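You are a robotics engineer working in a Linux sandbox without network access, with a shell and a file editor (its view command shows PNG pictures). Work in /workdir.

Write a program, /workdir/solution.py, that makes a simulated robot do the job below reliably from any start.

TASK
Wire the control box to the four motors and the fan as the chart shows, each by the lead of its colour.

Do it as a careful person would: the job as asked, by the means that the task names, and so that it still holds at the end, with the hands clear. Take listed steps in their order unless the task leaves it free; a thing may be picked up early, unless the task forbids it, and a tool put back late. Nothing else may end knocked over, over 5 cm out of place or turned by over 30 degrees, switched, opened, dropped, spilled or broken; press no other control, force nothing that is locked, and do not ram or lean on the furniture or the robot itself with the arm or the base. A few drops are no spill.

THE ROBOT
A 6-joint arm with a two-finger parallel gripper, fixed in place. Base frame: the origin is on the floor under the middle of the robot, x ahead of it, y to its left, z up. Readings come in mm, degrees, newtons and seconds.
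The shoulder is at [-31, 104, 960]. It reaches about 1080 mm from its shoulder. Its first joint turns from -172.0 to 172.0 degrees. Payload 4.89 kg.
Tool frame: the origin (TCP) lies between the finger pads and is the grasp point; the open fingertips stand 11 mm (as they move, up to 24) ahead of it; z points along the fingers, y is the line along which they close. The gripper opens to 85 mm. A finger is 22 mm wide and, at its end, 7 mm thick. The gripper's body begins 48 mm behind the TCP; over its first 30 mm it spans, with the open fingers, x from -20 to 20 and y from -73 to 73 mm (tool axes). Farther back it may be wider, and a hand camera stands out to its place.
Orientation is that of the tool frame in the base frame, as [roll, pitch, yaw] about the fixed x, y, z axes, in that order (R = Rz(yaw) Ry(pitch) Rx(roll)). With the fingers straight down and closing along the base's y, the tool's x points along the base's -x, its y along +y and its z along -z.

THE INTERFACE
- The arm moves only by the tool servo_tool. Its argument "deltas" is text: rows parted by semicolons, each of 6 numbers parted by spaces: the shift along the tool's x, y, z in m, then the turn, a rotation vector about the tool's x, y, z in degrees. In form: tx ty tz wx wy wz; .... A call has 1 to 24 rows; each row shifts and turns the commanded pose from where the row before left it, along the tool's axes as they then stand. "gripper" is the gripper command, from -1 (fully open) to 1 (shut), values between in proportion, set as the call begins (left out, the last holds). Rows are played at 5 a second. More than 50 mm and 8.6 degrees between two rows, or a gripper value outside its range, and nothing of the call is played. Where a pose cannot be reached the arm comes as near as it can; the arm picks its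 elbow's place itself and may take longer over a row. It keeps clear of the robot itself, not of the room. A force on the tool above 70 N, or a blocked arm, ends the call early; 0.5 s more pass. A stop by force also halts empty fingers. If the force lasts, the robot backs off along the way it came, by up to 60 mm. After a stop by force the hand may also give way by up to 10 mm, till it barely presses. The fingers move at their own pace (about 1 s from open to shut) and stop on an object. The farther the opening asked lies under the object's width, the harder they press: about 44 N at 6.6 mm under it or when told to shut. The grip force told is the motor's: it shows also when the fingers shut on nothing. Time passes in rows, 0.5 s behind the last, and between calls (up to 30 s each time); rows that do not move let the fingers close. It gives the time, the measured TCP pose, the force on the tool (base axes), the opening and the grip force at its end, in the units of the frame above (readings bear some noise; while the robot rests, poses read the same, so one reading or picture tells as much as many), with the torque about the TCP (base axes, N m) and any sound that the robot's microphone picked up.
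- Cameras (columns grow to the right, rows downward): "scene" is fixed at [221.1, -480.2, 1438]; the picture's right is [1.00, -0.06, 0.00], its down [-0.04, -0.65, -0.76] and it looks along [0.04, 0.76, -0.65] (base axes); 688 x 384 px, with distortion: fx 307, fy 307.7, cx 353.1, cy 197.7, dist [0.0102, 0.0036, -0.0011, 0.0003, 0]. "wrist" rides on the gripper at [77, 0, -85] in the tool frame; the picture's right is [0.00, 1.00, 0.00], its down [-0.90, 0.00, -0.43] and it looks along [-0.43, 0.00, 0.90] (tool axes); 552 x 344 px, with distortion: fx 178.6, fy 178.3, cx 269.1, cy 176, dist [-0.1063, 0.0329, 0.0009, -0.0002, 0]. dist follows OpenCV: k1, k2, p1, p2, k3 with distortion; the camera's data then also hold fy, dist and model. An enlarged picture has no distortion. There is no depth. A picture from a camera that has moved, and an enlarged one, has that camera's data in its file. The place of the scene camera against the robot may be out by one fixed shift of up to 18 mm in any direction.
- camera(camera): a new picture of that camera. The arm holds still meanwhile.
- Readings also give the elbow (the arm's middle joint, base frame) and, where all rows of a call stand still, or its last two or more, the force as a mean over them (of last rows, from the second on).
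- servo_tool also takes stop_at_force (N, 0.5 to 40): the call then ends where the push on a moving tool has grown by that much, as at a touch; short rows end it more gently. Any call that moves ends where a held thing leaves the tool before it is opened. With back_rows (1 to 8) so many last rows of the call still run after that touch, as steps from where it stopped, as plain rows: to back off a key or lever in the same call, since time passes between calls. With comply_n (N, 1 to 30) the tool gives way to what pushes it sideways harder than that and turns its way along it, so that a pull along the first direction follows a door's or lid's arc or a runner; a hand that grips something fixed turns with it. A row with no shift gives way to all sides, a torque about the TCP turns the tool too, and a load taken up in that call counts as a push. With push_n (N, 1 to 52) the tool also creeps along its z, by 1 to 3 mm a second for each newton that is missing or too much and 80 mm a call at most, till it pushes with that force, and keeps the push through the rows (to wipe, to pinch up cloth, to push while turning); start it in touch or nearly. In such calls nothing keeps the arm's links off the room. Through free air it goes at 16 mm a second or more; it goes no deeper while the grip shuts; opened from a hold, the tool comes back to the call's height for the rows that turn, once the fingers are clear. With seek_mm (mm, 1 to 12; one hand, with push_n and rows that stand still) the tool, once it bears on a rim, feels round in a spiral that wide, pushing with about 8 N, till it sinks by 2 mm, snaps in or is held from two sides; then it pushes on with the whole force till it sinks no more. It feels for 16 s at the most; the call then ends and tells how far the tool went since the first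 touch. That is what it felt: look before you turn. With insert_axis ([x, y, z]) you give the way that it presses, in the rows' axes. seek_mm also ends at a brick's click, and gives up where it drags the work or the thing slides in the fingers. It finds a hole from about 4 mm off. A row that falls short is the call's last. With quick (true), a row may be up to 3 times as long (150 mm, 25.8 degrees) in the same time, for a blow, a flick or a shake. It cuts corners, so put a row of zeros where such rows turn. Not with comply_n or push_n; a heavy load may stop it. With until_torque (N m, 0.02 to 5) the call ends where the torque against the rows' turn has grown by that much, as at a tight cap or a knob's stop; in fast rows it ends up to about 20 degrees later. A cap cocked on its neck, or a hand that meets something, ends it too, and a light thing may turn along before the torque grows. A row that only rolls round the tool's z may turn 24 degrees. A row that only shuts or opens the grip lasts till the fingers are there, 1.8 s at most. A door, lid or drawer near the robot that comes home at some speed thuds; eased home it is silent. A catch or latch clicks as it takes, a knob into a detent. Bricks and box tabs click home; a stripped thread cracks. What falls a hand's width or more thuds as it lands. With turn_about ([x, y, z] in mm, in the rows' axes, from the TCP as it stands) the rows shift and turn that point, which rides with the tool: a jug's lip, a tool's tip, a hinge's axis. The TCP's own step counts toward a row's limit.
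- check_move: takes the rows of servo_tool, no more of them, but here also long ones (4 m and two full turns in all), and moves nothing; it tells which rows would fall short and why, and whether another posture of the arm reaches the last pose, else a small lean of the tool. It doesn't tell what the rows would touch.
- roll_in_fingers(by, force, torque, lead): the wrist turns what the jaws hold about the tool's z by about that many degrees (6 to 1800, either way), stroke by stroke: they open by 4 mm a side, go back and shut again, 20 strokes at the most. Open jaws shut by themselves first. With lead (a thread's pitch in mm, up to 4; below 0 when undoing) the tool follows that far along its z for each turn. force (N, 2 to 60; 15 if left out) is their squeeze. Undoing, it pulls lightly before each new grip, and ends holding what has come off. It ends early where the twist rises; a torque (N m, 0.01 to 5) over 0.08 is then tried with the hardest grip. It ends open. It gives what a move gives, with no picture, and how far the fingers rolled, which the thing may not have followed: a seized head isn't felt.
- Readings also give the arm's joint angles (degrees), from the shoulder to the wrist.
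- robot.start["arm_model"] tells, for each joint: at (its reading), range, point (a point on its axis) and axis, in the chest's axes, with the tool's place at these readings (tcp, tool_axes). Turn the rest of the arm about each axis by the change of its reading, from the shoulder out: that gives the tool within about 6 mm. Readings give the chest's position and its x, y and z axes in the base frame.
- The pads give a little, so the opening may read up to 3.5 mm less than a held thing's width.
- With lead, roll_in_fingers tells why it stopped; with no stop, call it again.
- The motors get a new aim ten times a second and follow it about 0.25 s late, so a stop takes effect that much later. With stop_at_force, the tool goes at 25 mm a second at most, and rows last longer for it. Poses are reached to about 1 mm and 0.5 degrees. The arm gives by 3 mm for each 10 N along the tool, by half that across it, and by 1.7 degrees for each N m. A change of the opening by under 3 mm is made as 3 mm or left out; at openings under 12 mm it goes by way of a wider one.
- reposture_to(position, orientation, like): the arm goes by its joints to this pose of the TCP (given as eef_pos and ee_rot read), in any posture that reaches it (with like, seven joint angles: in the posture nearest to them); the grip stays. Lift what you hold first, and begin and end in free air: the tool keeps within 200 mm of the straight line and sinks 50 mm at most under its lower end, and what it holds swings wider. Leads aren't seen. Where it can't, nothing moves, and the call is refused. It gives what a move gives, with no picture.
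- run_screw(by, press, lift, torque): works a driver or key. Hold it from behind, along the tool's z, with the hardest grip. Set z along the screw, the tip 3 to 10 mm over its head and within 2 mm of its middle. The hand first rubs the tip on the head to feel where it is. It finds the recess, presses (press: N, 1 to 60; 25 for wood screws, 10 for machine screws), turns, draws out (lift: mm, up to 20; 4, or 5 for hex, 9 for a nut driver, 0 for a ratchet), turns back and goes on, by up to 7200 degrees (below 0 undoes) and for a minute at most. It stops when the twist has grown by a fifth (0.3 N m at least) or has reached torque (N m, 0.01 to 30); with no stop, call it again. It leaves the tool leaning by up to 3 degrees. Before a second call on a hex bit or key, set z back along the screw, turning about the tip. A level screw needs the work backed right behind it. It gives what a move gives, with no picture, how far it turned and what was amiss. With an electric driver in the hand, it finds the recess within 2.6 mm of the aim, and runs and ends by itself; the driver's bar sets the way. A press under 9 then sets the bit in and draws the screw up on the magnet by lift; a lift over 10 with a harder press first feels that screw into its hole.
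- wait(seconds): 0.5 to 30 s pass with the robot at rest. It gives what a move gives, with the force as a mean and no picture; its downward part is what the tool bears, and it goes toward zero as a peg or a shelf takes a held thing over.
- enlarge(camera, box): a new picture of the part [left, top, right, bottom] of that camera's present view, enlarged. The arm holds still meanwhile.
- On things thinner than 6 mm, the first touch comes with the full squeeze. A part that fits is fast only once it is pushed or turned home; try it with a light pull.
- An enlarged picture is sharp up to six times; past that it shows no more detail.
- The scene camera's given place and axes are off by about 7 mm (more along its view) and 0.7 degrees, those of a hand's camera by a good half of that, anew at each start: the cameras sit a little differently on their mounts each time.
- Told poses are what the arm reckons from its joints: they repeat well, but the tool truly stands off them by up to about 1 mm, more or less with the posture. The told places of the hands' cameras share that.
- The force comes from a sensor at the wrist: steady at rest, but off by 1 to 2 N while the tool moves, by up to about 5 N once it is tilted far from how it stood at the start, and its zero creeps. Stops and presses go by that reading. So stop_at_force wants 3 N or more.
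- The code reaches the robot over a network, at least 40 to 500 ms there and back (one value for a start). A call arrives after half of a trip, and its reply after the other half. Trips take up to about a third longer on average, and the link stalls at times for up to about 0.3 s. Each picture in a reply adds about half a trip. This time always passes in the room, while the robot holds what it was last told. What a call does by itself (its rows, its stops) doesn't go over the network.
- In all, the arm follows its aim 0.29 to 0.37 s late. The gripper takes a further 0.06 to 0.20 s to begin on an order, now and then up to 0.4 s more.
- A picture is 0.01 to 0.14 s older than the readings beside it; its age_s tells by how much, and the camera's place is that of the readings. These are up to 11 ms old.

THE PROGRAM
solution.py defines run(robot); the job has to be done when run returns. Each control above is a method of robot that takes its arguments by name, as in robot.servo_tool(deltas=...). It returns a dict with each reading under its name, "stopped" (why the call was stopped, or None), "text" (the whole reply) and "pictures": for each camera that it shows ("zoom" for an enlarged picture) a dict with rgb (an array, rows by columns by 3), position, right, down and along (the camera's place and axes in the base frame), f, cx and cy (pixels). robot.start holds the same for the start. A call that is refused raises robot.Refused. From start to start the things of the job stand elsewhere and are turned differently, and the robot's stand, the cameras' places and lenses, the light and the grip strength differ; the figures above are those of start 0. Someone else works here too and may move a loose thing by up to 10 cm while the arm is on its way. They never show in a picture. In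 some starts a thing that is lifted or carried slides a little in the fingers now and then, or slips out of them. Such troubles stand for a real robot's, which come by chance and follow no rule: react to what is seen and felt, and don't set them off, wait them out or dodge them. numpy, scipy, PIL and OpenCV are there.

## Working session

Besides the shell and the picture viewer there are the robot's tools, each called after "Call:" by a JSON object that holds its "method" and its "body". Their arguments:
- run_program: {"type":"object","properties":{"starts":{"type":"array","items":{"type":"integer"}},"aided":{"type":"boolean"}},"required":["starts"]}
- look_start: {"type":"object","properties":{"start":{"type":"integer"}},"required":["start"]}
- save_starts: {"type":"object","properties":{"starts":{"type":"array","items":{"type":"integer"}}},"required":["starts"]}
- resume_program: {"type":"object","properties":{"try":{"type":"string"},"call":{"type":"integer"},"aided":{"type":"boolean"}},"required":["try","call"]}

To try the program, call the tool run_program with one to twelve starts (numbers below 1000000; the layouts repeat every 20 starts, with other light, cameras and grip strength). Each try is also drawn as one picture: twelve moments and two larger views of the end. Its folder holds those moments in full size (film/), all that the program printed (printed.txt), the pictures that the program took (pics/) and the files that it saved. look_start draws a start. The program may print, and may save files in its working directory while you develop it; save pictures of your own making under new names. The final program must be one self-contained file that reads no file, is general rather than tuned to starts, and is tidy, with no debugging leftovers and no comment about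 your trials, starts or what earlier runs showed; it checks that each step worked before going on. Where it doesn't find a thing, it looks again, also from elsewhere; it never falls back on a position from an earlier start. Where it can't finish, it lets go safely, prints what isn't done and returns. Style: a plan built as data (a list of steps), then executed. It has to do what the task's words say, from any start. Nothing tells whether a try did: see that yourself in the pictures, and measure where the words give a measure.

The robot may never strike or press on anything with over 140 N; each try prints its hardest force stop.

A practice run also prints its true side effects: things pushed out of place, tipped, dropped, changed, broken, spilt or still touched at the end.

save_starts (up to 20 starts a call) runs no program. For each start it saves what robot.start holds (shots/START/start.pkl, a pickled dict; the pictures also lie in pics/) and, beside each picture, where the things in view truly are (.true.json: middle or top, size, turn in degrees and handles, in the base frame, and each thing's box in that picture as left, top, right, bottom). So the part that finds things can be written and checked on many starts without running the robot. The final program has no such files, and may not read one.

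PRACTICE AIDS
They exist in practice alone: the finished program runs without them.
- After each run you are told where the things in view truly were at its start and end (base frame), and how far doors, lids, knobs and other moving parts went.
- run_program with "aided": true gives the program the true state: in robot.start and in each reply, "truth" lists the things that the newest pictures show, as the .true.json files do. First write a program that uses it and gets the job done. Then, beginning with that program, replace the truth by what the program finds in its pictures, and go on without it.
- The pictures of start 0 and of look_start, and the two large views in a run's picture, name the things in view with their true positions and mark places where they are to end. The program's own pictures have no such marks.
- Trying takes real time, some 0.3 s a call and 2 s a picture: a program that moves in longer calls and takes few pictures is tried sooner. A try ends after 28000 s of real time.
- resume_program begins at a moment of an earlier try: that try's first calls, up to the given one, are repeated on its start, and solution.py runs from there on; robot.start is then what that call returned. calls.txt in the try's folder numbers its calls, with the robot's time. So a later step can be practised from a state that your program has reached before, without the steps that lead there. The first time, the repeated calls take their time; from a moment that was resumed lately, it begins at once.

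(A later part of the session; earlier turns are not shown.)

View /workdir/pics/v1.png

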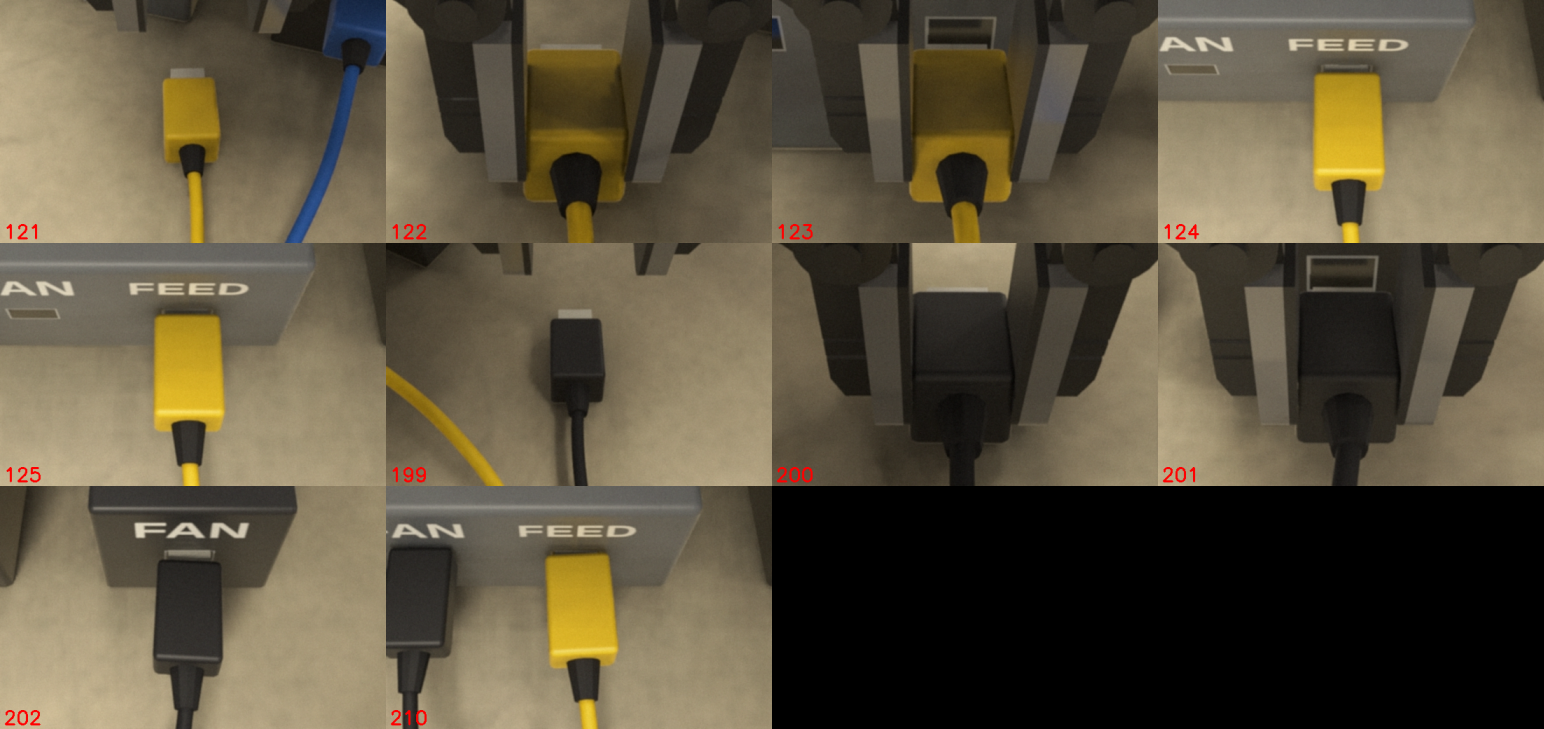

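```bash
cd /workdir && ls && cat src/60_job.py
```

```text
base.py
build.py
dbg.py
dbg1.py
dev.py
ev.py
exp1.py
exp2.py
final.py
geo.py
mkres.py
mont.py
montage.py
pics
rl.py
runs
shots
show.py
solution.py
spy.py
src
start0
stress.py
t_ba.py
t_chart.py
t_clut.py
t_clut2.py
t_col.py
t_fing.py
t_hand.py
t_leads.py
t_loop.py
t_occ.py
t_plan.py
t_plug.py
t_push.py
t_row.py
t_slide.py
t_spot.py
t_top.py
v1.py
v2.py
v3.py
vp.py


# ---------------------------------------------------------------- the job

class Hindered(Trouble):
    """Something at the plug is in the way of the fingers."""


@dataclass(frozen=True)
class Step:
    """Put a plug of this colour into this socket."""
    colour: str
    socket: tuple

    def __str__(self):
        return f"{self.colour} lead into the {self.socket[1]} socket of the {self.socket[0]}"


class Wiring:
    """Handles the plugs. `done` holds the steps whose plugs are in, `faults` what is amiss with any step."""

    def __init__(self, hand, rig, chart):
        self.hand, self.rig, self.chart = hand, rig, chart
        self.steps = [Step(colour, socket) for colour, sockets in chart.items() for socket in sockets]
        self.done = set()
        self.faults = {step: "not begun" for step in self.steps}

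    @property
    def seated(self):
        return [self.rig.seat(step.socket) for step in self.done]

    # ---- looking

    def sweep(self, stations=(300, 0, -300), back=250):
        """Pictures of the bench before the row, from above."""
        hand, rig, sights = self.hand, self.rig, []
        height, width = hand.lens["rgb"].shape[:2]
        for left in sorted(stations, reverse=rig.local(hand.position)[1] > 0):
            hand.put_camera(rig.world(-back, left, 330), rig.yaw, LEAN, opening=FULL_OPENING)
            sights.append(Sight(hand.look([0.2 * width, 0, 0.776 * width, 0.576 * height]), rig))
        return sights

    def inspect(self, spot):
        """Pictures of a spot from above and from two sides."""
        sights = []
        for place, lean in (((10, 0, 245), -10), ((-125, 110, 205), 17), ((-125, -110, 205), 17)):
            self.hand.put_camera(spot + self.rig.axes @ place, self.rig.yaw, lean, rest=2)
            sights.append(Sight(self.hand.look_at(spot, 210), self.rig))
        return sights

    def free_plug(self, step):
        """The loose plug for a step, and the clutter round it. Of two, it is the one on the socket's side."""
        rig = self.rig
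        other = next(key for key in self.chart[step.colour] if key != step.socket)
        loose = 1 if Step(step.colour, other) in self.done else 2
        side = rig.sockets[step.socket] - rig.sockets[other]
        searches = (((300, 0, -300), 250, loose),
                    ((450, 150, -150, -450), 190, loose),
                    ((400, 130, -130, -400), 290, 1))
        for stations, back, fewest in searches:
            spots = spot_plugs(self.sweep(stations, back), rig, step.colour, self.seated)
            if len(spots) < fewest:
                continue
            for spot in sorted(spots[:loose], key=lambda place: -place @ side) + spots[loose:loose + 1]:
                sights = self.inspect(spot)
                plug = find_plug(sights, rig, step.colour, spot)
                note("  spot", rig.local(spot), plug and (rig.local(plug.centre), round(plug.yaw), round(np.degrees(plug.axes[2, 0]))))
                if plug is not None and np.linalg.norm(plug.centre - spot) > 12:
                    sights = self.inspect(plug.centre)
                    plug = find_plug(sights, rig, step.colour, np.r_[plug.centre[:2], spot[2]])
                if plug is not None:
                    return plug, clutter_round(sights, rig, step.colour, plug, self.seated)
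        raise Trouble("no loose plug of that colour in sight")

    def look_down_at(self, colour, plug):
        """A last look before the fingers go down: the plug as it now lies."""
        sight = Sight(self.hand.look_at(plug.centre, 130), self.rig)
        seen, agreeing = fit_plug([sight.unhidden(colour)], plug, (9, 9, 0.05, 0.1, 0.1, 20))
        note("  hover", plug.local(seen.centre), round(wrap(seen.yaw - plug.yaw), 1), agreeing)
        if agreeing < 16 or np.linalg.norm(seen.centre - plug.centre) > 3.5:
            raise Trouble("the plug is no longer where it was")
        return seen

    def look_in_fingers(self, colour, expected):
        """Where the held plug sits, from where it should, in its own axes; and the picture."""
        position, axes = self.hand.measured()
        axes = axes @ tool_axes(0.0, LEAN).T
        nominal = Plug(position + axes @ HOLD, axes)
        sight = Sight(self.hand.look_at(nominal.centre, 96), self.rig)
        seen, covered = plug_in_fingers(sight, colour, nominal.moved(np.r_[expected, 0, 0, 0]))
        note("  in fingers", seen and nominal.local(seen.centre), round(covered, 2), self.hand.width)
        if covered > 0.16:
            raise Hindered("another lead lies over the plug")
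        if seen is None:
            raise Trouble("the plug doesn't sit right in the fingers")
        return nominal.local(seen.centre), sight.view

    # ---- single moves

    def hover(self, grasp):
        position, axes = grasp.pose
        self.hand.follow_readings()
        guard = {"stop_at_force": GENTLE} if self.rig.local(position)[0] > -75 else {}
        self.hand.move([(position + 125 * UP, axes)], opening=grasp.opening, rest=0)
        if self.hand.move([(position + 60 * UP, axes)], rest=2, **guard):
            raise Hindered("the hand met something over the plug")
        self.hand.settle(position + 60 * UP, axes)

    def close_on(self, grasp):
        """Go down gently and shut the fingers."""
        hand = self.hand
        position, axes = grasp.pose
        for _ in range(2):
            stopped = hand.move([(position, axes)], step=15, stop_at_force=GENTLE)
            if not stopped or hand.position[2] < position[2] + 2:
                break
            note("  descent stopped", hand.position - position, hand.force)
        else:
            raise Hindered("the fingers met something on the way down")
        hand.move(rest=3, opening=0)

    def let_go(self, opening=PLUG_OPENING + 3):
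        """Open the fingers where they are and rise out of the leads."""
        hand = self.hand
        opening = max(opening, hand.width)
        hand.move(rest=2, opening=opening)
        rise = 150 - self.rig.local(hand.position)[2]
        if rise > 0:
            if hand.shift(min(rise, 60) * UP, step=20, stop_at_force=GENTLE):
                note("  caught on the way up", hand.force)
                hand.move(rest=3, opening=opening + 12)
            hand.shift((150 - self.rig.local(hand.position)[2]) * UP)

    def lay_down(self, grasp):
        """Take the held plug back to where it lay."""
        hand, rig = self.hand, self.rig
        position, axes = grasp.pose
        if hand.width > 8:
            back, above = rig.before(hand.position, 36), position + 52 * UP
            lifted = np.r_[back[:2], above[2]]
            way = [(back, hand.axes), (lifted, hand.axes), (rig.before(above, 60), axes), (above, axes)]
            if hand.position[2] > position[2] + 10:
                hand.move(way, step=22, stop_at_force=GENTLE + 4)
            hand.shift((position[2] + 1 - hand.position[2]) * UP, step=15, stop_at_force=5)

    def tow(self, colour, plug, clutter, tried):
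        """Draw a plug along the bench to where it can be taken."""
        hand = self.hand
        grasp = towing_grasp(self.rig, plug, clutter, tried)
        goal = towing_goal(self.rig, plug, grasp, clutter)
        note("  tow", plug.local(grasp.frame.centre), round(wrap(grasp.frame.yaw - plug.yaw)), grasp.opening, clutter.at_fingers(grasp), clutter.between_fingers(grasp), "by", goal.frame.centre - grasp.frame.centre, round(wrap(goal.frame.yaw - grasp.frame.yaw)))
        tried.append(grasp.frame.centre)
        try:
            self.hover(grasp)
            self.close_on(grasp)
            note("  tow width", hand.width)
            if hand.width > 1:
                position, axes = goal.pose
                way = [(hand.position + 1.5 * UP, hand.axes), (position + 1.5 * UP, axes)]
                hand.move(way, step=12, stop_at_force=GENTLE)
                note("  towed", hand.reading["stopped"] and hand.reading["stopped"][:18], hand.force)
        finally:
            self.let_go(grasp.opening + 3)

    def push(self, home, axes):
        """Push the held plug on until it goes no farther. Returns how far it is past `home`, and if it clicked."""
        hand, ahead = self.hand, self.rig.axes[:, 0]
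        slack, clicked, depth = hand.force @ ahead, False, -np.inf
        log = []  # DEBUG
        aims = np.r_[-4.0, 0.0, np.arange(3.0, 20.0, 2.5)]
        for aim in aims[aims > (hand.position - home) @ ahead]:
            stopped = hand.move([(home + aim * ahead, axes)], step=3, rest=2)
            pressure = slack - hand.force @ ahead
            last, depth = depth, (hand.measured()[0] - home) @ ahead
            clicked = clicked or "snap" in hand.heard or "click" in hand.heard
            log.append(f"{depth:.1f}/{pressure:.0f}{'*' if hand.heard else ''}")  # DEBUG
            at_stop = depth - last < 0.35 and (clicked or depth < 1.0 - TIP)
            if stopped or at_stop or pressure > (32 if depth > -2 else 45):
                break
        note("  push", *log, hand.measured()[0] - home)
        hand.move([(hand.measured()[0] - 0.5 * ahead, axes)], step=5, rest=2)
        return depth, clicked

    # ---- one plug

    def take(self, colour, plug):
        """Grip a plug on the bench. Returns the grasp, where the plug sits in it, and where it seems to."""
        hand = self.hand
        self.hover(Grasp(plug))
        grasp = Grasp(self.look_down_at(colour, plug))
        self.close_on(grasp)
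        note("  width", hand.width)
        if hand.width < 2 * BODY[2] - 2:
            raise Trouble("the fingers missed the plug")
        if abs(hand.width - 2 * BODY[1]) > 1.0:
            raise Hindered("the fingers hold more than the plug")
        sits = grasp.frame.axes.T @ (grasp.pose[0] - hand.measured()[0]) * (1, 0, 1)
        return grasp, sits, self.look_in_fingers(colour, sits)[0]

    def carry(self, position, axes):
        """Take the held plug over the other leads and down to just before a socket."""
        hand, rig = self.hand, self.rig
        above = position + rig.axes @ [-8, 0, 26]
        lifted = np.r_[hand.position[:2], above[2]]
        way = [(lifted, hand.axes), (rig.before(lifted, 60), hand.axes), (above, axes)]
        stopped = hand.move(way, step=22, stop_at_force=GENTLE)
        if stopped and hand.width > 8:
            note("  carry stopped", rig.local(hand.position), hand.force, stopped[:60])
            stopped = hand.move([(hand.position + 25 * UP, hand.axes), (above, axes)], step=22, stop_at_force=5)
        stopped = stopped or hand.move([(position, axes)], step=15, rest=2, stop_at_force=GENTLE)
        note("  carried", stopped and stopped[:60], hand.force, hand.width)
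        if hand.width < 8:
            raise Trouble("the plug slipped out of the fingers")
        if stopped:
            raise Hindered("the lead is caught")

    def insert(self, step, sits, seemed):
        """Line the held plug up with the socket by sight and push it in. Returns whether it clicked."""
        hand, rig = self.hand, self.rig
        ahead, left = rig.axes.T[:2]
        axes, socket = tool_axes(rig.yaw, LEAN), rig.sockets[step.socket]
        seat = Grasp(rig.seat(step.socket)).pose[0]
        before = (TIP + 6) * ahead
        self.carry(seat - rig.axes @ sits - before, axes)
        seems = seemed
        for nudge in (0.0, 0.0, 1.3, -1.3):
            seems, view = self.look_in_fingers(step.colour, seems)
            slide = (seems - seemed) * (1, 0, 1)
            sight_line = unit((socket - before - BODY[0] * ahead - view.position) @ rig.axes)
            slide *= np.linalg.norm(np.cross(slide, sight_line)) > 0.6
            if np.abs(sits + slide).max() > 7:
                raise Trouble("the plug has slid in the fingers")
            aside = socket_aside(view, rig, socket) - seems[1]
            home = seat - rig.axes @ (sits + slide) + aside * left + nudge * UP
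            hand.follow_readings()
            hand.move([(home - before, axes)], rest=2)
            hand.settle(home - before, axes)
            note("  aim", slide, round(aside, 1), hand.measured()[0] - home + before)
            short, clicked = self.push(home, axes)
            if clicked or short > -4.5:
                return clicked
            hand.move([(home - before, axes)], step=8, rest=2)
        raise Trouble("the plug doesn't go in")

    def plug_in(self, step):
        """Do one step; a plug that is hard to get at is first drawn into the open."""
        hindered, tried, reason = False, [], "the plug stays hard to get at"
        for _ in range(6):
            plug, clutter = self.free_plug(step)
            note("  clutter", clutter.at_plug(plug), Grasp(plug).possible(self.rig))
            grasp = None
            try:
                if hindered or clutter.at_plug(plug) > 6 or not Grasp(plug).possible(self.rig):
                    hindered = False
                    self.tow(step.colour, plug, clutter, tried)
                    continue
                grasp, sits, seemed = self.take(step.colour, plug)
                clicked = self.insert(step, sits, seemed)
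            except Trouble as trouble:
                note("  TROUBLE", trouble)
                hindered, reason = isinstance(trouble, Hindered), str(trouble)
                if grasp is not None:
                    self.lay_down(grasp)
                self.let_go()
                continue
            self.let_go()
            self.done.add(step)
            self.check(step, in_doubt=not clicked)
            return
        raise Trouble(reason)

    def seated_plug(self, step):
        """The plug in a step's socket as seen from above, or None."""
        hand, rig = self.hand, self.rig
        seat = rig.seat(step.socket)
        guesses = [seat.moved(np.r_[-out, np.zeros(5)]) for out in (0.0, 5.0)]
        for aside in (0, 45, -45):
            hand.put_camera(seat.centre + rig.axes @ [-48, aside, 188], rig.yaw, 12, rest=2, opening=FULL_OPENING)
            maps = [Sight(hand.look_at(seat.centre, 100), rig).unhidden(step.colour)]
            fits = [fit_plug(maps, guess, (9, 2, 0.2, 0.5, 0.5, 4)) for guess in guesses]
            plug, agreeing = max(fits, key=lambda fit: fit[1])
            note("  seat", step, seat.local(plug.centre), agreeing)
            if agreeing >= 22:
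                return plug
        return None

    def press_home(self, step, out):
        """Grip a plug that stands `out` before its seat, and push. Returns how far it went."""
        hand, rig = self.hand, self.rig
        grasp = Grasp(rig.seat(step.socket).moved(np.r_[-out, np.zeros(5)]))
        try:
            self.hover(grasp)
            self.close_on(grasp)
            if abs(hand.width - 2 * BODY[1]) > 1.0:
                raise Hindered("the plug can't be gripped in its socket")
            return out + self.push(hand.measured()[0] + out * rig.axes[:, 0], hand.axes)[0]
        finally:
            self.let_go()

    def check(self, step, in_doubt=False):
        """See that a plug is in its socket; press it home if it stands out or didn't click."""
        for _ in range(3):
            plug = self.seated_plug(step)
            if plug is None:
                self.done.discard(step)
                raise Trouble("the plug isn't in its socket")
            out = max(-BODY[0] - self.rig.local(plug.centre)[0], 0.0)
            if out < 0.8 and not in_doubt:
                return
            in_doubt = False
            if self.press_home(step, out) < 1.0 and out < 2.5:
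                return
        raise Trouble("the plug doesn't go fully home")


def cable_line(a, b):
    """How a cable lies, seen from above, that leaves two plugs at (ahead, left) straight backwards."""
    t = np.linspace(0, 1, 60)[:, None]
    line = (3 - 2 * t) * t ** 2 * (np.asarray(b) - a) + a - (BODY[0] + TIP, 0)
    bends = (line - depth * 3 * t * (1 - t) * (1, 0) for depth in np.arange(0.0, 400.0, 5.0))
    return next(bent for bent in bends if np.linalg.norm(np.diff(bent, axis=0), axis=1).sum() > CABLE_LENGTH)


def hindrance(line, place):
    """How much a cable that hangs along this line would hinder taking a plug at this place."""
    gap = np.hypot(np.maximum(np.abs(line[:, 0] - place[0]) - 12, 0), line[:, 1] - place[1]).min()
    outline = np.vstack([(0, line[0, 1]), line, (0, line[-1, 1])]).astype(np.float32)
    enclosed = cv2.pointPolygonTest(outline, tuple(map(float, place)), False) > 0
    return np.clip((42 - gap) / 18, 0, 2) + 0.3 * enclosed


def make_plan(wiring, steps):
    """The steps in the order in which cables that are plugged in get least in the way of the loose plugs."""
    rig, sights = wiring.rig, wiring.sweep()
    seats, lying, partner = {}, {}, {}
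    for colour, sockets in wiring.chart.items():
        ends = sorted((Step(colour, key) for key in sockets), key=lambda step: rig.local(rig.sockets[step.socket])[1])
        partner.update(zip(ends, ends[::-1]))
        seats.update({step: np.array([-BODY[0], rig.local(rig.sockets[step.socket])[1]]) for step in ends})
        loose = [step for step in ends if step not in wiring.done]
        spots = [rig.local(spot)[:2] for spot in spot_plugs(sights, rig, colour, wiring.seated)[:len(loose)]]
        lying.update({step: seats[step] - (100, 0) for step in loose})
        lying.update(zip(loose, sorted(spots, key=lambda spot: spot[1])))
    note("lying", {s.colour[:3] + s.socket[0][0]: v for s, v in lying.items()})

    @functools.cache
    def in_way(first, both, step):
        return hindrance(cable_line(seats[first], (seats if both else lying)[partner[first]]), lying[step])

    def cost(step, done):
        other = partner[step]
        total = sum(in_way(end, True, step) / 2 if partner[end] in done else in_way(end, False, step) + 0.2
                    for end in done if end != other)
        if other not in done:
            spread = (seats[step] - lying[other])[1] * np.sign((seats[step] - seats[other])[1])
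            total += np.clip((70 - spread) / 40, 0, 3) + np.linalg.norm(seats[step] - lying[step]) / 400
        return total

    @functools.cache
    def best(done):
        options = [(cost(step, done) + best(done | {step})[0], [step] + best(done | {step})[1])
                   for step in steps if step not in done]
        return min(options, key=lambda option: option[0], default=(0.0, []))

    note("plan", round(best(frozenset(wiring.done))[0], 2), [s.colour[:3] + s.socket[0][0] for s in best(frozenset(wiring.done))[1]])
    return best(frozenset(wiring.done))[1]


def execute(wiring):
    """Plan, do the plan's steps up to a finished lead, and plan the rest anew; then check every plug again.

    What is amiss after that is tried again.
    """
    def attempt(action, step):
        try:
            action(step)
            wiring.faults.pop(step, None)
        except Trouble as trouble:
            note("  FAILED", trouble)
            wiring.faults[step] = str(trouble)

    for _ in range(3):
        waiting = [step for step in wiring.steps if step not in wiring.done]
        while waiting:
            for step in make_plan(wiring, waiting):
                note(step)
                attempt(wiring.plug_in, step)
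                waiting.remove(step)
                if all(other.colour != step.colour for other in waiting):
                    break
        for step in wiring.steps:
            if step in wiring.done:
                attempt(wiring.check, step)
        if not wiring.faults:
            break


def find_rig(hand):
    for row in locate_row(hand):
        try:
            return survey_row(hand, *row)
        except Trouble:
            note("survey failed")
            hand.shift(150 * UP)
    raise Trouble("the control box and the motors weren't found")


def run(robot):
    hand, wiring = Hand(robot), None
    try:
        rig = find_rig(hand)
        wiring = Wiring(hand, rig, read_chart(hand, rig))
        note(rig.middle, rig.yaw, hand.mount, wiring.chart)
        execute(wiring)
    except (Trouble, robot.Refused) as trouble:
        print(f"Stopped: {trouble}.")
    if wiring is None:
        print("Not done: no lead is plugged in.")
        return
    wiring.let_go()
    hand.put_camera(wiring.rig.world(-300, 0, 380), wiring.rig.yaw, LEAN, opening=FULL_OPENING)
    for step, fault in wiring.faults.items():
        print(f"Not done: {step} ({fault}).")
```

```bash
cd /workdir && cat src/10_core.py src/20_row.py
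```

```text
"""Wire the control box to the four motors and the fan, as the chart on the bench shows.

Lengths are in mm, angles in degrees and forces in N, all in the robot's base frame.
"""
import functools
import itertools
from dataclasses import dataclass, field

import cv2
import numpy as np
from scipy import ndimage
from scipy.optimize import least_squares, linear_sum_assignment
from scipy.spatial.transform import Rotation

UP = np.array([0.0, 0.0, 1.0])

# The hand.
FULL_OPENING = 85.0
CAMERA_IN_TOOL = np.array([77.0, 0.0, -85.0])

# The devices.
NAMES = ("X", "Y", "Z", "FEED", "FAN")
SOCKET_HEIGHT = 36.0        # of a socket's middle over the bench
LOAD_WIDTH = 52.0           # of the base of a motor or the fan
RIM = (14.0, 8.6)           # width and height of the light line round a socket
FACE_SCALE = 4.0            # pixels to the mm in straightened pictures of the fronts

# The leads. A plug's axes are (towards its metal tip, left, up).
COLOURS = ("red", "green", "blue", "yellow", "black")
BODY = np.array([13.0, 9.0, 8.0])       # half the size of a plug's body
ROUNDING = 1.5                          # of its edges
TIP = 9.0                               # length of its metal tip, and of the boot at its other end
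CABLE_LENGTH = 375.0

# The grip on a plug.
LEAN = 10.0
HOLD = np.array([6.5, 0.0, -21.5])      # the plug's middle from the TCP, in the plug's axes
PLUG_OPENING = 25.0
GENTLE = 8.0                            # a move among the leads ends at this force


def note(*words):
    pass


class Trouble(Exception):
    """A step did not work out."""


# ---------------------------------------------------------------- geometry

def unit(v):
    return v / np.linalg.norm(v, axis=-1, keepdims=True)


def turn(rotvec):
    return Rotation.from_rotvec(rotvec, degrees=True).as_matrix()


def heading(yaw):
    """Axes (ahead, left, up) as columns, turned by yaw about the vertical."""
    return turn([0.0, 0.0, yaw])


def yaw_of(v):
    return float(np.degrees(np.arctan2(v[1], v[0])))


def wrap(angle):
    return (angle + 180.0) % 360.0 - 180.0


def tool_axes(yaw, lean):
    """Fingers down, leaning ahead by `lean`, and closing across the direction `yaw`."""
    return heading(yaw) @ turn([0.0, -lean, 0.0]) @ np.diag([-1.0, 1.0, -1.0])


class View:
    """One picture with its camera model; `mount` corrects the camera's told place and axes."""

    def __init__(self, picture, mount=np.zeros(6)):
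        self.picture = picture
        self.rgb = np.ascontiguousarray(picture["rgb"])
        told = np.array([picture["right"], picture["down"], picture["along"]], float)
        self.position = np.array(picture["position"], float) + mount[:3] @ told
        self.axes = turn(mount[3:]) @ told
        self.focal = np.array([picture["f"], picture.get("fy", picture["f"])], float)
        self.middle = np.array([picture["cx"], picture["cy"]], float)
        self.dist = np.array(picture.get("dist", np.zeros(5)), float)

    def project(self, points):
        c = (np.asarray(points, float) - self.position) @ self.axes.T
        depth = np.maximum(c[..., 2], 1e-3)
        x, y = np.clip(c[..., 0] / depth, -4, 4), np.clip(c[..., 1] / depth, -4, 4)
        if self.dist.any():
            k1, k2, p1, p2, k3 = self.dist
            r2 = x * x + y * y
            gain = 1 + k1 * r2 + k2 * r2 ** 2 + k3 * r2 ** 3
            x, y = (x * gain + 2 * p1 * x * y + p2 * (r2 + 2 * x * x),
                    y * gain + p1 * (r2 + 2 * y * y) + 2 * p2 * x * y)
        return np.stack([x, y], -1) * self.focal + self.middle

    def shows(self, pixels, margin=0):
        height, width = self.rgb.shape[:2]
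        return ((pixels[..., 0] >= margin) & (pixels[..., 0] <= width - 1 - margin)
                & (pixels[..., 1] >= margin) & (pixels[..., 1] <= height - 1 - margin))

    def sample(self, points, image=None):
        """The picture's colours (or the values of `image`) at points in space, and which of them it shows."""
        pixels = self.project(points)
        return pick(self.rgb if image is None else image, pixels), self.shows(pixels)


def pick(image, pixels):
    """Values of an image between its pixels."""
    at = pixels.reshape(len(pixels), -1, 2).astype(np.float32)
    values = cv2.remap(image.astype(np.float32), at[..., 0], at[..., 1], cv2.INTER_LINEAR,
                       borderMode=cv2.BORDER_REPLICATE)
    return values.reshape(pixels.shape[:-1] + image.shape[2:])


def plane_grid(origin, across, down, columns, rows):
    """Points origin + column * across + row * down, as an image."""
    return (np.asarray(origin, float) + np.asarray(columns, float)[None, :, None] * across
            + np.asarray(rows, float)[:, None, None] * down)


# ---------------------------------------------------------------- the arm

class Hand:
    """Moves the tool along straight lines and keeps track of the commanded pose."""

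    def __init__(self, robot):
        self.robot = robot
        self.reading = robot.start
        self.position, self.axes = self.measured()
        self.lens = robot.start["pictures"]["wrist"]
        self.mount = np.zeros(6)
        self.heard = ""

    def measured(self):
        return (np.array(self.reading["eef_pos"], float),
                Rotation.from_euler("xyz", self.reading["ee_rot"], degrees=True).as_matrix())

    @property
    def width(self):
        return float(self.reading["width"])

    @property
    def force(self):
        return np.array(self.reading.get("mean force", self.reading["wrist_force"]), float)

    def rows(self, way, step):
        """Rows through the waypoints (position, axes), each with the pose that it ends in."""
        position, axes, rows = self.position, self.axes, []
        for goal, goal_axes in way:
            shift = np.asarray(goal, float) - position
            rotvec = Rotation.from_matrix(axes.T @ goal_axes).as_rotvec(degrees=True)
            count = int(max(np.linalg.norm(shift) / step, np.linalg.norm(rotvec) / 8.0)) + 1
            for _ in range(count):
                row = np.r_[axes.T @ shift / count / 1000.0, rotvec / count]
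                position, axes = position + shift / count, axes @ turn(rotvec / count)
                rows.append((row, position, axes))
        return rows

    def move(self, way=(), step=45.0, rest=1, opening=None, **options):
        """Go through the waypoints, then rest for some rows. Returns why it stopped early, or None."""
        rows = self.rows(way, step)
        rows += [(np.zeros(6), *(rows[-1][1:] if rows else (self.position, self.axes)))] * rest
        if opening is not None:
            options["gripper"] = max(1.0 - 2.0 * opening / FULL_OPENING, -1.0)
        self.heard = ""
        for first in range(0, len(rows), 24):
            part = rows[first:first + 24]
            self.reading = self.robot.servo_tool(deltas=self.as_text(part), **options)
            self.heard += " ".join(line for line in self.reading["text"].splitlines() if line.startswith("heard"))
            if self.reading["stopped"]:
                self.position, self.axes = self.measured()
                return self.reading["stopped"]
            self.position, self.axes = part[-1][1:]
        return None

    @staticmethod
    def as_text(rows):
        return ";".join(" ".join(f"{v:.6f}" for v in row) for row, _, _ in rows)

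    def shift(self, by, **options):
        return self.move([(self.position + by, self.axes)], **options)

    def follow_readings(self):
        """In free air the commanded pose lies within a rounding step of the measured one."""
        position, axes = self.measured()
        rotvec = Rotation.from_matrix(self.axes @ axes.T).as_rotvec(degrees=True)
        self.position = np.clip(self.position, position - 0.4, position + 0.4)
        self.axes = turn(np.clip(rotvec, -0.25, 0.25)) @ axes

    def settle(self, position, axes, **options):
        """Correct the aim until the tool stands at this pose."""
        for _ in range(3):
            self.follow_readings()
            at, at_axes = self.measured()
            if np.abs(at - position).max() < 0.65 and np.abs(at_axes - axes).max() < 0.01:
                break
            if self.move([(position, axes)], rest=2, **options):
                break

    def put_camera(self, place, yaw, lean, **options):
        axes = tool_axes(yaw, lean)
        self.follow_readings()
        return self.move([(place - axes @ CAMERA_IN_TOOL, axes)], **options)

    def look(self, box=None):
        """A wrist picture: all of it, or the part `box` enlarged."""
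        if box is None:
            return View(self.robot.camera(camera="wrist")["pictures"]["wrist"], self.mount)
        box = [int(round(v)) for v in box]
        return View(self.robot.enlarge(camera="wrist", box=box)["pictures"]["zoom"], self.mount)

    def wide_view(self):
        """The wrist camera's model at the present pose, without taking a picture."""
        start = self.robot.start
        start_axes = Rotation.from_euler("xyz", start["ee_rot"], degrees=True).as_matrix()
        position, axes = self.measured()
        moved = axes @ start_axes.T
        picture = {key: moved @ self.lens[key] for key in ("right", "down", "along")}
        picture["position"] = position + moved @ (np.array(self.lens["position"]) - start["eef_pos"])
        return View({**self.lens, **picture}, self.mount)

    def look_at(self, point, span):
        """An enlarged picture round a point, `span` pixels of the whole picture wide."""
        height, width = self.lens["rgb"].shape[:2]
        half = np.array([span, span * height / width]) / 2
        middle = np.clip(self.wide_view().project(point), half, np.array([width, height]) - half)
        return self.look(np.r_[middle - half, middle + half])


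# ---------------------------------------------------------------- the bench and the row of devices

def purity(rgb):
    """How purely red, green, blue and yellow each pixel is; white is about 1."""
    r, g, b = np.moveaxis(rgb, -1, 0)
    excess = [r - np.maximum(g, b), g - np.maximum(r, b), b - np.maximum(r, g), np.minimum(r, g) - b]
    return np.stack(excess, -1) / (rgb.max(-1, keepdims=True) + 0.08)


def small_patches(mask):
    """The patches of a mask that are between 3 and 11 cells across."""
    patches, _ = ndimage.label(ndimage.binary_opening(mask, np.ones((3, 3))))
    sizes = [max(part.stop - part.start for part in box) for box in ndimage.find_objects(patches)]
    return np.r_[False, np.less(sizes, 12)][patches]


def find_leads(views):
    """The bench under the middle of the coloured plugs: at their level the pictures of them agree."""
    images = [purity(view.rgb / np.median(view.rgb, axis=(0, 1))).astype(np.float32) for view in views]
    best = (0.4, None)
    for z in np.arange(500.0, 900.0, 4.0):
        grid = plane_grid([0, 0, z], np.array([0, 1.0, 0]), np.array([1.0, 0, 0]),
                          np.arange(-600, 600, 4), np.arange(300, 1100, 4))
        pures, seen = zip(*(view.sample(grid, image) for view, image in zip(views, images)))
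        a, b = (np.array([small_patches(np.all(seen, axis=0) & (one > 0.2)) for one in np.moveaxis(pure, -1, 0)])
                for pure in pures)
        agreement = np.sum(a & b) / (np.sum(a | b) + 30)
        if agreement > best[0]:
            best = (agreement, np.median(grid[(a & b).any(0)], axis=0) - BODY[2] * UP)
    note("leads", best[0])
    return best[1]


def find_row(views, leads):
    """The line behind the leads where the dark fronts of the devices meet the bench: (middle, yaw, half length)."""
    step, best = 2.0, (0.3, None)
    ahead, along = np.arange(-40, 300, step), np.arange(-700, 700, step)
    for yaw in np.arange(-15.0, 15.1, 1.0):
        axes = heading(yaw)
        grid = plane_grid(leads, axes[:, 1], axes[:, 0], along, ahead)
        edges = []
        for view in views:
            colours, seen = view.sample(grid)
            light = colours.max(-1)
            before = np.roll(ndimage.uniform_filter1d(light, 3, axis=0), 4, axis=0)
            behind = np.roll(ndimage.maximum_filter1d(light, 9, axis=0), -7, axis=0)
            edges.append(np.clip(3 * (0.85 - behind / (before + 5.0)), 0, 1) * seen)
        edge = ndimage.grey_opening(np.min(edges, axis=0), size=(1, 11))
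        score = ndimage.uniform_filter(edge, (3, int(760 / step)), mode="constant") * (np.abs(along) < 300)
        i, j = np.unravel_index(np.argmax(score[10:-15]), score[10:-15].shape)
        i += 10
        if score[i, j] > best[0]:
            span = along[(edge[i - 1:i + 2].max(0) > 0.3) & (np.abs(along - along[j]) < 480)]
            best = (score[i, j], (leads + axes @ [ahead[i], (span.min() + span.max()) / 2, 0], yaw, np.ptp(span) / 2))
    note("row score", best[0])
    return best[1]


def rim_sides():
    """Filters for the four sides of a socket: a light line, darker within than without."""
    y, z = np.meshgrid(np.arange(-40, 41) / FACE_SCALE, np.arange(-28, 29) / FACE_SCALE)
    sides = []
    for outward, lengthwise, half, span in ((y, z, RIM[0] / 2, RIM[1] / 2), (z, y, RIM[1] / 2, RIM[0] / 2)):
        for sign in (1, -1):
            line, within, without = (np.exp(-0.5 * ((sign * outward - half - off) / 0.35) ** 2)
                                     * (np.abs(lengthwise) < span - 1.2) for off in (0.0, -1.2, 1.2))
            side = line / line.sum() - 0.6 * within / within.sum() - 0.4 * without / without.sum()
            sides.append(side.astype(np.float32))
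    return sides


def peak_offset(before, at, after):
    """Where the parabola through three neighbouring values peaks, from the middle one."""
    return 0.5 * (before - after) / np.minimum(before - 2 * at + after, -1e-9)


def find_rims(view, middle, yaw, reach):
    """Points where empty sockets show on the upright plane through `middle`."""
    left = heading(yaw)[:, 1]
    columns = np.arange(-reach, reach, 1 / FACE_SCALE)
    rows = np.arange(-20, 20, 1 / FACE_SCALE)
    colours, seen = view.sample(plane_grid(middle, left, UP, columns, rows))
    light = np.log(colours.mean(-1) + 20.0)
    sides = np.array([cv2.filter2D(light, -1, side) for side in rim_sides()])
    score = np.prod(np.maximum(sides, 1e-3), axis=0) ** 0.25
    peaks = (score == ndimage.maximum_filter(score, (121, 101))) & (sides.min(0) > 0.04) & (score > 0.08)
    found = []
    for i, j in zip(*np.nonzero(peaks[24:-24, 40:-40])):
        i, j = i + 24, j + 40
        if seen[i - 24:i + 25, j - 36:j + 37].all():
            across = columns[j] + peak_offset(*score[i, j - 1:j + 2]) / FACE_SCALE
            up = rows[i] + peak_offset(*score[i - 1:i + 2, j]) / FACE_SCALE
            found.append(middle + across * left + up * UP)
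    return found


def adjust(pictures, mount, middle, yaw, reach):
    """Fit the sockets' places and the camera's mount to where the pictures show the sockets."""
    left = heading(yaw)[:, 1]
    sightings = []
    for index, picture in enumerate(pictures):
        view = View(picture, mount)
        sightings += [(point, index, view.project(point)) for point in find_rims(view, middle, yaw, reach)]
    sightings.sort(key=lambda s: s[0] @ left)
    gaps = np.nonzero(np.diff([s[0] @ left for s in sightings]) > 14.0)[0] + 1
    groups = [[sightings[k] for k in part] for part in np.split(np.arange(len(sightings)), gaps)]
    groups = [g for g in groups if len({index for _, index, _ in g}) >= 2]
    if len(groups) < 4:
        raise Trouble("too few sockets in sight")

    def misses(x):
        views = [View(picture, x[:6]) for picture in pictures]
        places = x[6:].reshape(-1, 3)
        pixels = [views[index].project(place) - pixel for place, g in zip(places, groups) for _, index, pixel in g]
        return np.r_[np.ravel(pixels), x[:3] / 20.0, x[3:6]]

    guess = np.r_[mount, np.ravel([np.median([s[0] for s in g], axis=0) for g in groups])]
    fit = least_squares(misses, least_squares(misses, guess, loss="soft_l1").x, loss="cauchy", f_scale=0.7)
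    return fit.x[:6], fit.x[6:].reshape(-1, 3)


def line_of(places):
    """Middle and facing of the line through the sockets."""
    slope = np.polyfit(places[:, 1], places[:, 0], 1)[0]
    middle = places.mean(0)
    yaw = -float(np.degrees(np.arctan(slope)))
    left = heading(yaw)[:, 1]
    along = (places - middle) @ left
    return middle + left * (along.min() + along.max()) / 2, yaw


# ---------------------------------------------------------------- reading

def word_shape(ink):
    """The first word in a patch of ink (0 to 1), at a standard size, and the log of its aspect."""
    rows = np.nonzero((ink > 0.5).any(1))[0]
    columns = np.nonzero((ink > 0.5).any(0))[0]
    if len(rows) < 4 or len(columns) < 3:
        return None
    height = rows[-1] - rows[0] + 1
    spaces = np.nonzero(np.diff(columns) > 0.36 * height)[0]
    last = columns[spaces[0]] if len(spaces) else columns[-1]
    shape = cv2.resize(ink[rows[0]:rows[-1] + 1, columns[0]:last + 1].astype(np.float32), (48, 24),
                       interpolation=cv2.INTER_AREA)
    shape = cv2.GaussianBlur(shape, (0, 0), 1.2)
    return unit((shape - shape.mean()).ravel()), np.log((last - columns[0] + 1) / height)


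def likeness(ink):
    """How much the first word in a patch of ink looks like each of NAMES."""
    seen = word_shape(ink)
    if seen is None:
        return np.zeros(len(NAMES))
    scores = []
    for name in NAMES:
        canvas = np.zeros((140, 460), np.uint8)
        cv2.putText(canvas, name, (20, 115), cv2.FONT_HERSHEY_SIMPLEX, 4.0, 255, 17)
        shape, aspect = word_shape(canvas / 255.0)
        scores.append(seen[0] @ shape - max(abs(seen[1] - aspect) - 0.25, 0.0))
    return np.array(scores)


def light_ink(grey):
    """Light lettering on a darker ground, as values from 0 to 1."""
    ground, top = np.percentile(grey, 25), np.percentile(grey, 99)
    return np.clip((grey - ground) / max(top - ground, 25.0), 0, 1)


def label_likeness(views, socket, yaw):
    """How much the label over a socket looks like each of NAMES, in the pictures that show it best."""
    grid = plane_grid(socket, -heading(yaw)[:, 1], -UP, np.arange(-20, 20, 0.25), np.arange(-27.5, -12.5, 0.25))
    scores = [likeness(light_ink(colours.mean(-1)))
              for colours, seen in (view.sample(grid) for view in views) if seen.all()]
    return np.mean(sorted(scores, key=np.max)[-2:], axis=0) if scores else np.zeros(len(NAMES))


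def name_each(scores):
    """Give each of five labels its own name; one of them may follow from the other four."""
    scores = np.clip(scores, 0, None)
    rows, columns = linear_sum_assignment(-scores)
    if np.sort(scores[rows, columns])[1] < 0.45:
        raise Trouble("the labels can't be read")
    return [NAMES[c] for c in columns]


@dataclass
class Rig:
    """The row of devices: sockets are keyed ("box" or "load", name)."""
    middle: np.ndarray
    yaw: float
    sockets: dict
    tone: np.ndarray = field(default_factory=lambda: np.full(3, 160.0))     # the bench's colour

    @property
    def axes(self):
        return heading(self.yaw)

    @property
    def bench(self):
        return self.middle[2] - SOCKET_HEIGHT

    def local(self, points):
        """(ahead of the fronts, to the left of the row's middle, over the bench)."""
        return (np.asarray(points) - self.middle) @ self.axes + SOCKET_HEIGHT * UP

    def world(self, ahead, left, height):
        return self.middle + self.axes @ [ahead, left, height - SOCKET_HEIGHT]

    def seat(self, socket):
        """A plug that is home in this socket."""
        return Plug(self.sockets[socket] - BODY[0] * self.axes[:, 0], self.axes)

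    def beside(self, left, gap):
        """Whether a place this far to the left lies past the row's ends by at least `gap`."""
        return np.abs(left) > self.local(list(self.sockets.values()))[:, 1].max() + LOAD_WIDTH / 2 + gap

    def before(self, point, gap):
        """The point, drawn back until it is at least `gap` before the fronts."""
        return point + min(-gap - self.local(point)[0], 0) * self.axes[:, 0]


def locate_row(hand):
    """Find the row roughly, from high up; if it doesn't show, look from elsewhere."""
    for x, y, z in ((430, 0, 1180), (350, 0, 1250), (480, 200, 1150), (480, -200, 1150)):
        views = []
        for side in (120, -120):
            hand.put_camera(np.array([x, y + side, z], float), 0.0, 20.0, opening=FULL_OPENING)
            views.append(hand.look())
        leads = find_leads(views)
        row = None if leads is None else find_row(views, leads)
        if row is not None:
            yield row


def survey_row(hand, foot, yaw, half):
    """Look at the sockets from many sides: this gives their places, their names and the camera's mount."""
    middle, pictures = foot + SOCKET_HEIGHT * UP, []
    stations = [(along, 0, 35, 170, 125) for along in np.linspace(45 - half, half - 45, 7)]
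    stations += [(50, -30, 35, 170, 125), (50, 0, 5, 120, 155), (50, 30, 35, 170, 125), (50, 0, 55, 200, 95)]
    for along, swing, lean, back, up in stations:
        aim = middle + heading(yaw)[:, 1] * along
        hand.put_camera(aim + heading(yaw + swing) @ [-back, 0, up], yaw + swing, lean, rest=2)
        pictures.append(hand.look_at(aim, 220).picture)
    mount = np.zeros(6)
    for _ in range(2):
        mount, places = adjust(pictures, mount, middle, yaw, half + 30)
        middle, yaw = line_of(places)
    if len(places) != 2 * len(NAMES):
        raise Trouble(f"{len(places)} sockets in sight")
    along = (places - middle) @ heading(yaw)[:, 1]
    count = len(NAMES)
    first = int(np.argmin(along[count - 1:] - along[:1 - count]))
    on_box = np.isin(np.arange(len(places)), np.arange(first, first + count))
    views = [View(picture, mount) for picture in pictures]
    sockets = {}
    for side, group in (("box", places[on_box]), ("load", places[~on_box])):
        names = name_each([label_likeness(views, place, yaw) for place in group])
        sockets.update({(side, name): place for name, place in zip(names, group)})
    hand.mount = mount
    rig = Rig(middle, yaw, sockets)
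    strip = plane_grid(rig.world(0, 0, 0), *rig.axes.T[:2], np.arange(-70, -30, 4), np.arange(-half, half, 4))
    samples = [view.sample(strip) for view in views]
    rig.tone = np.median(np.vstack([colours[seen] for colours, seen in samples]), axis=0)
    return rig
```

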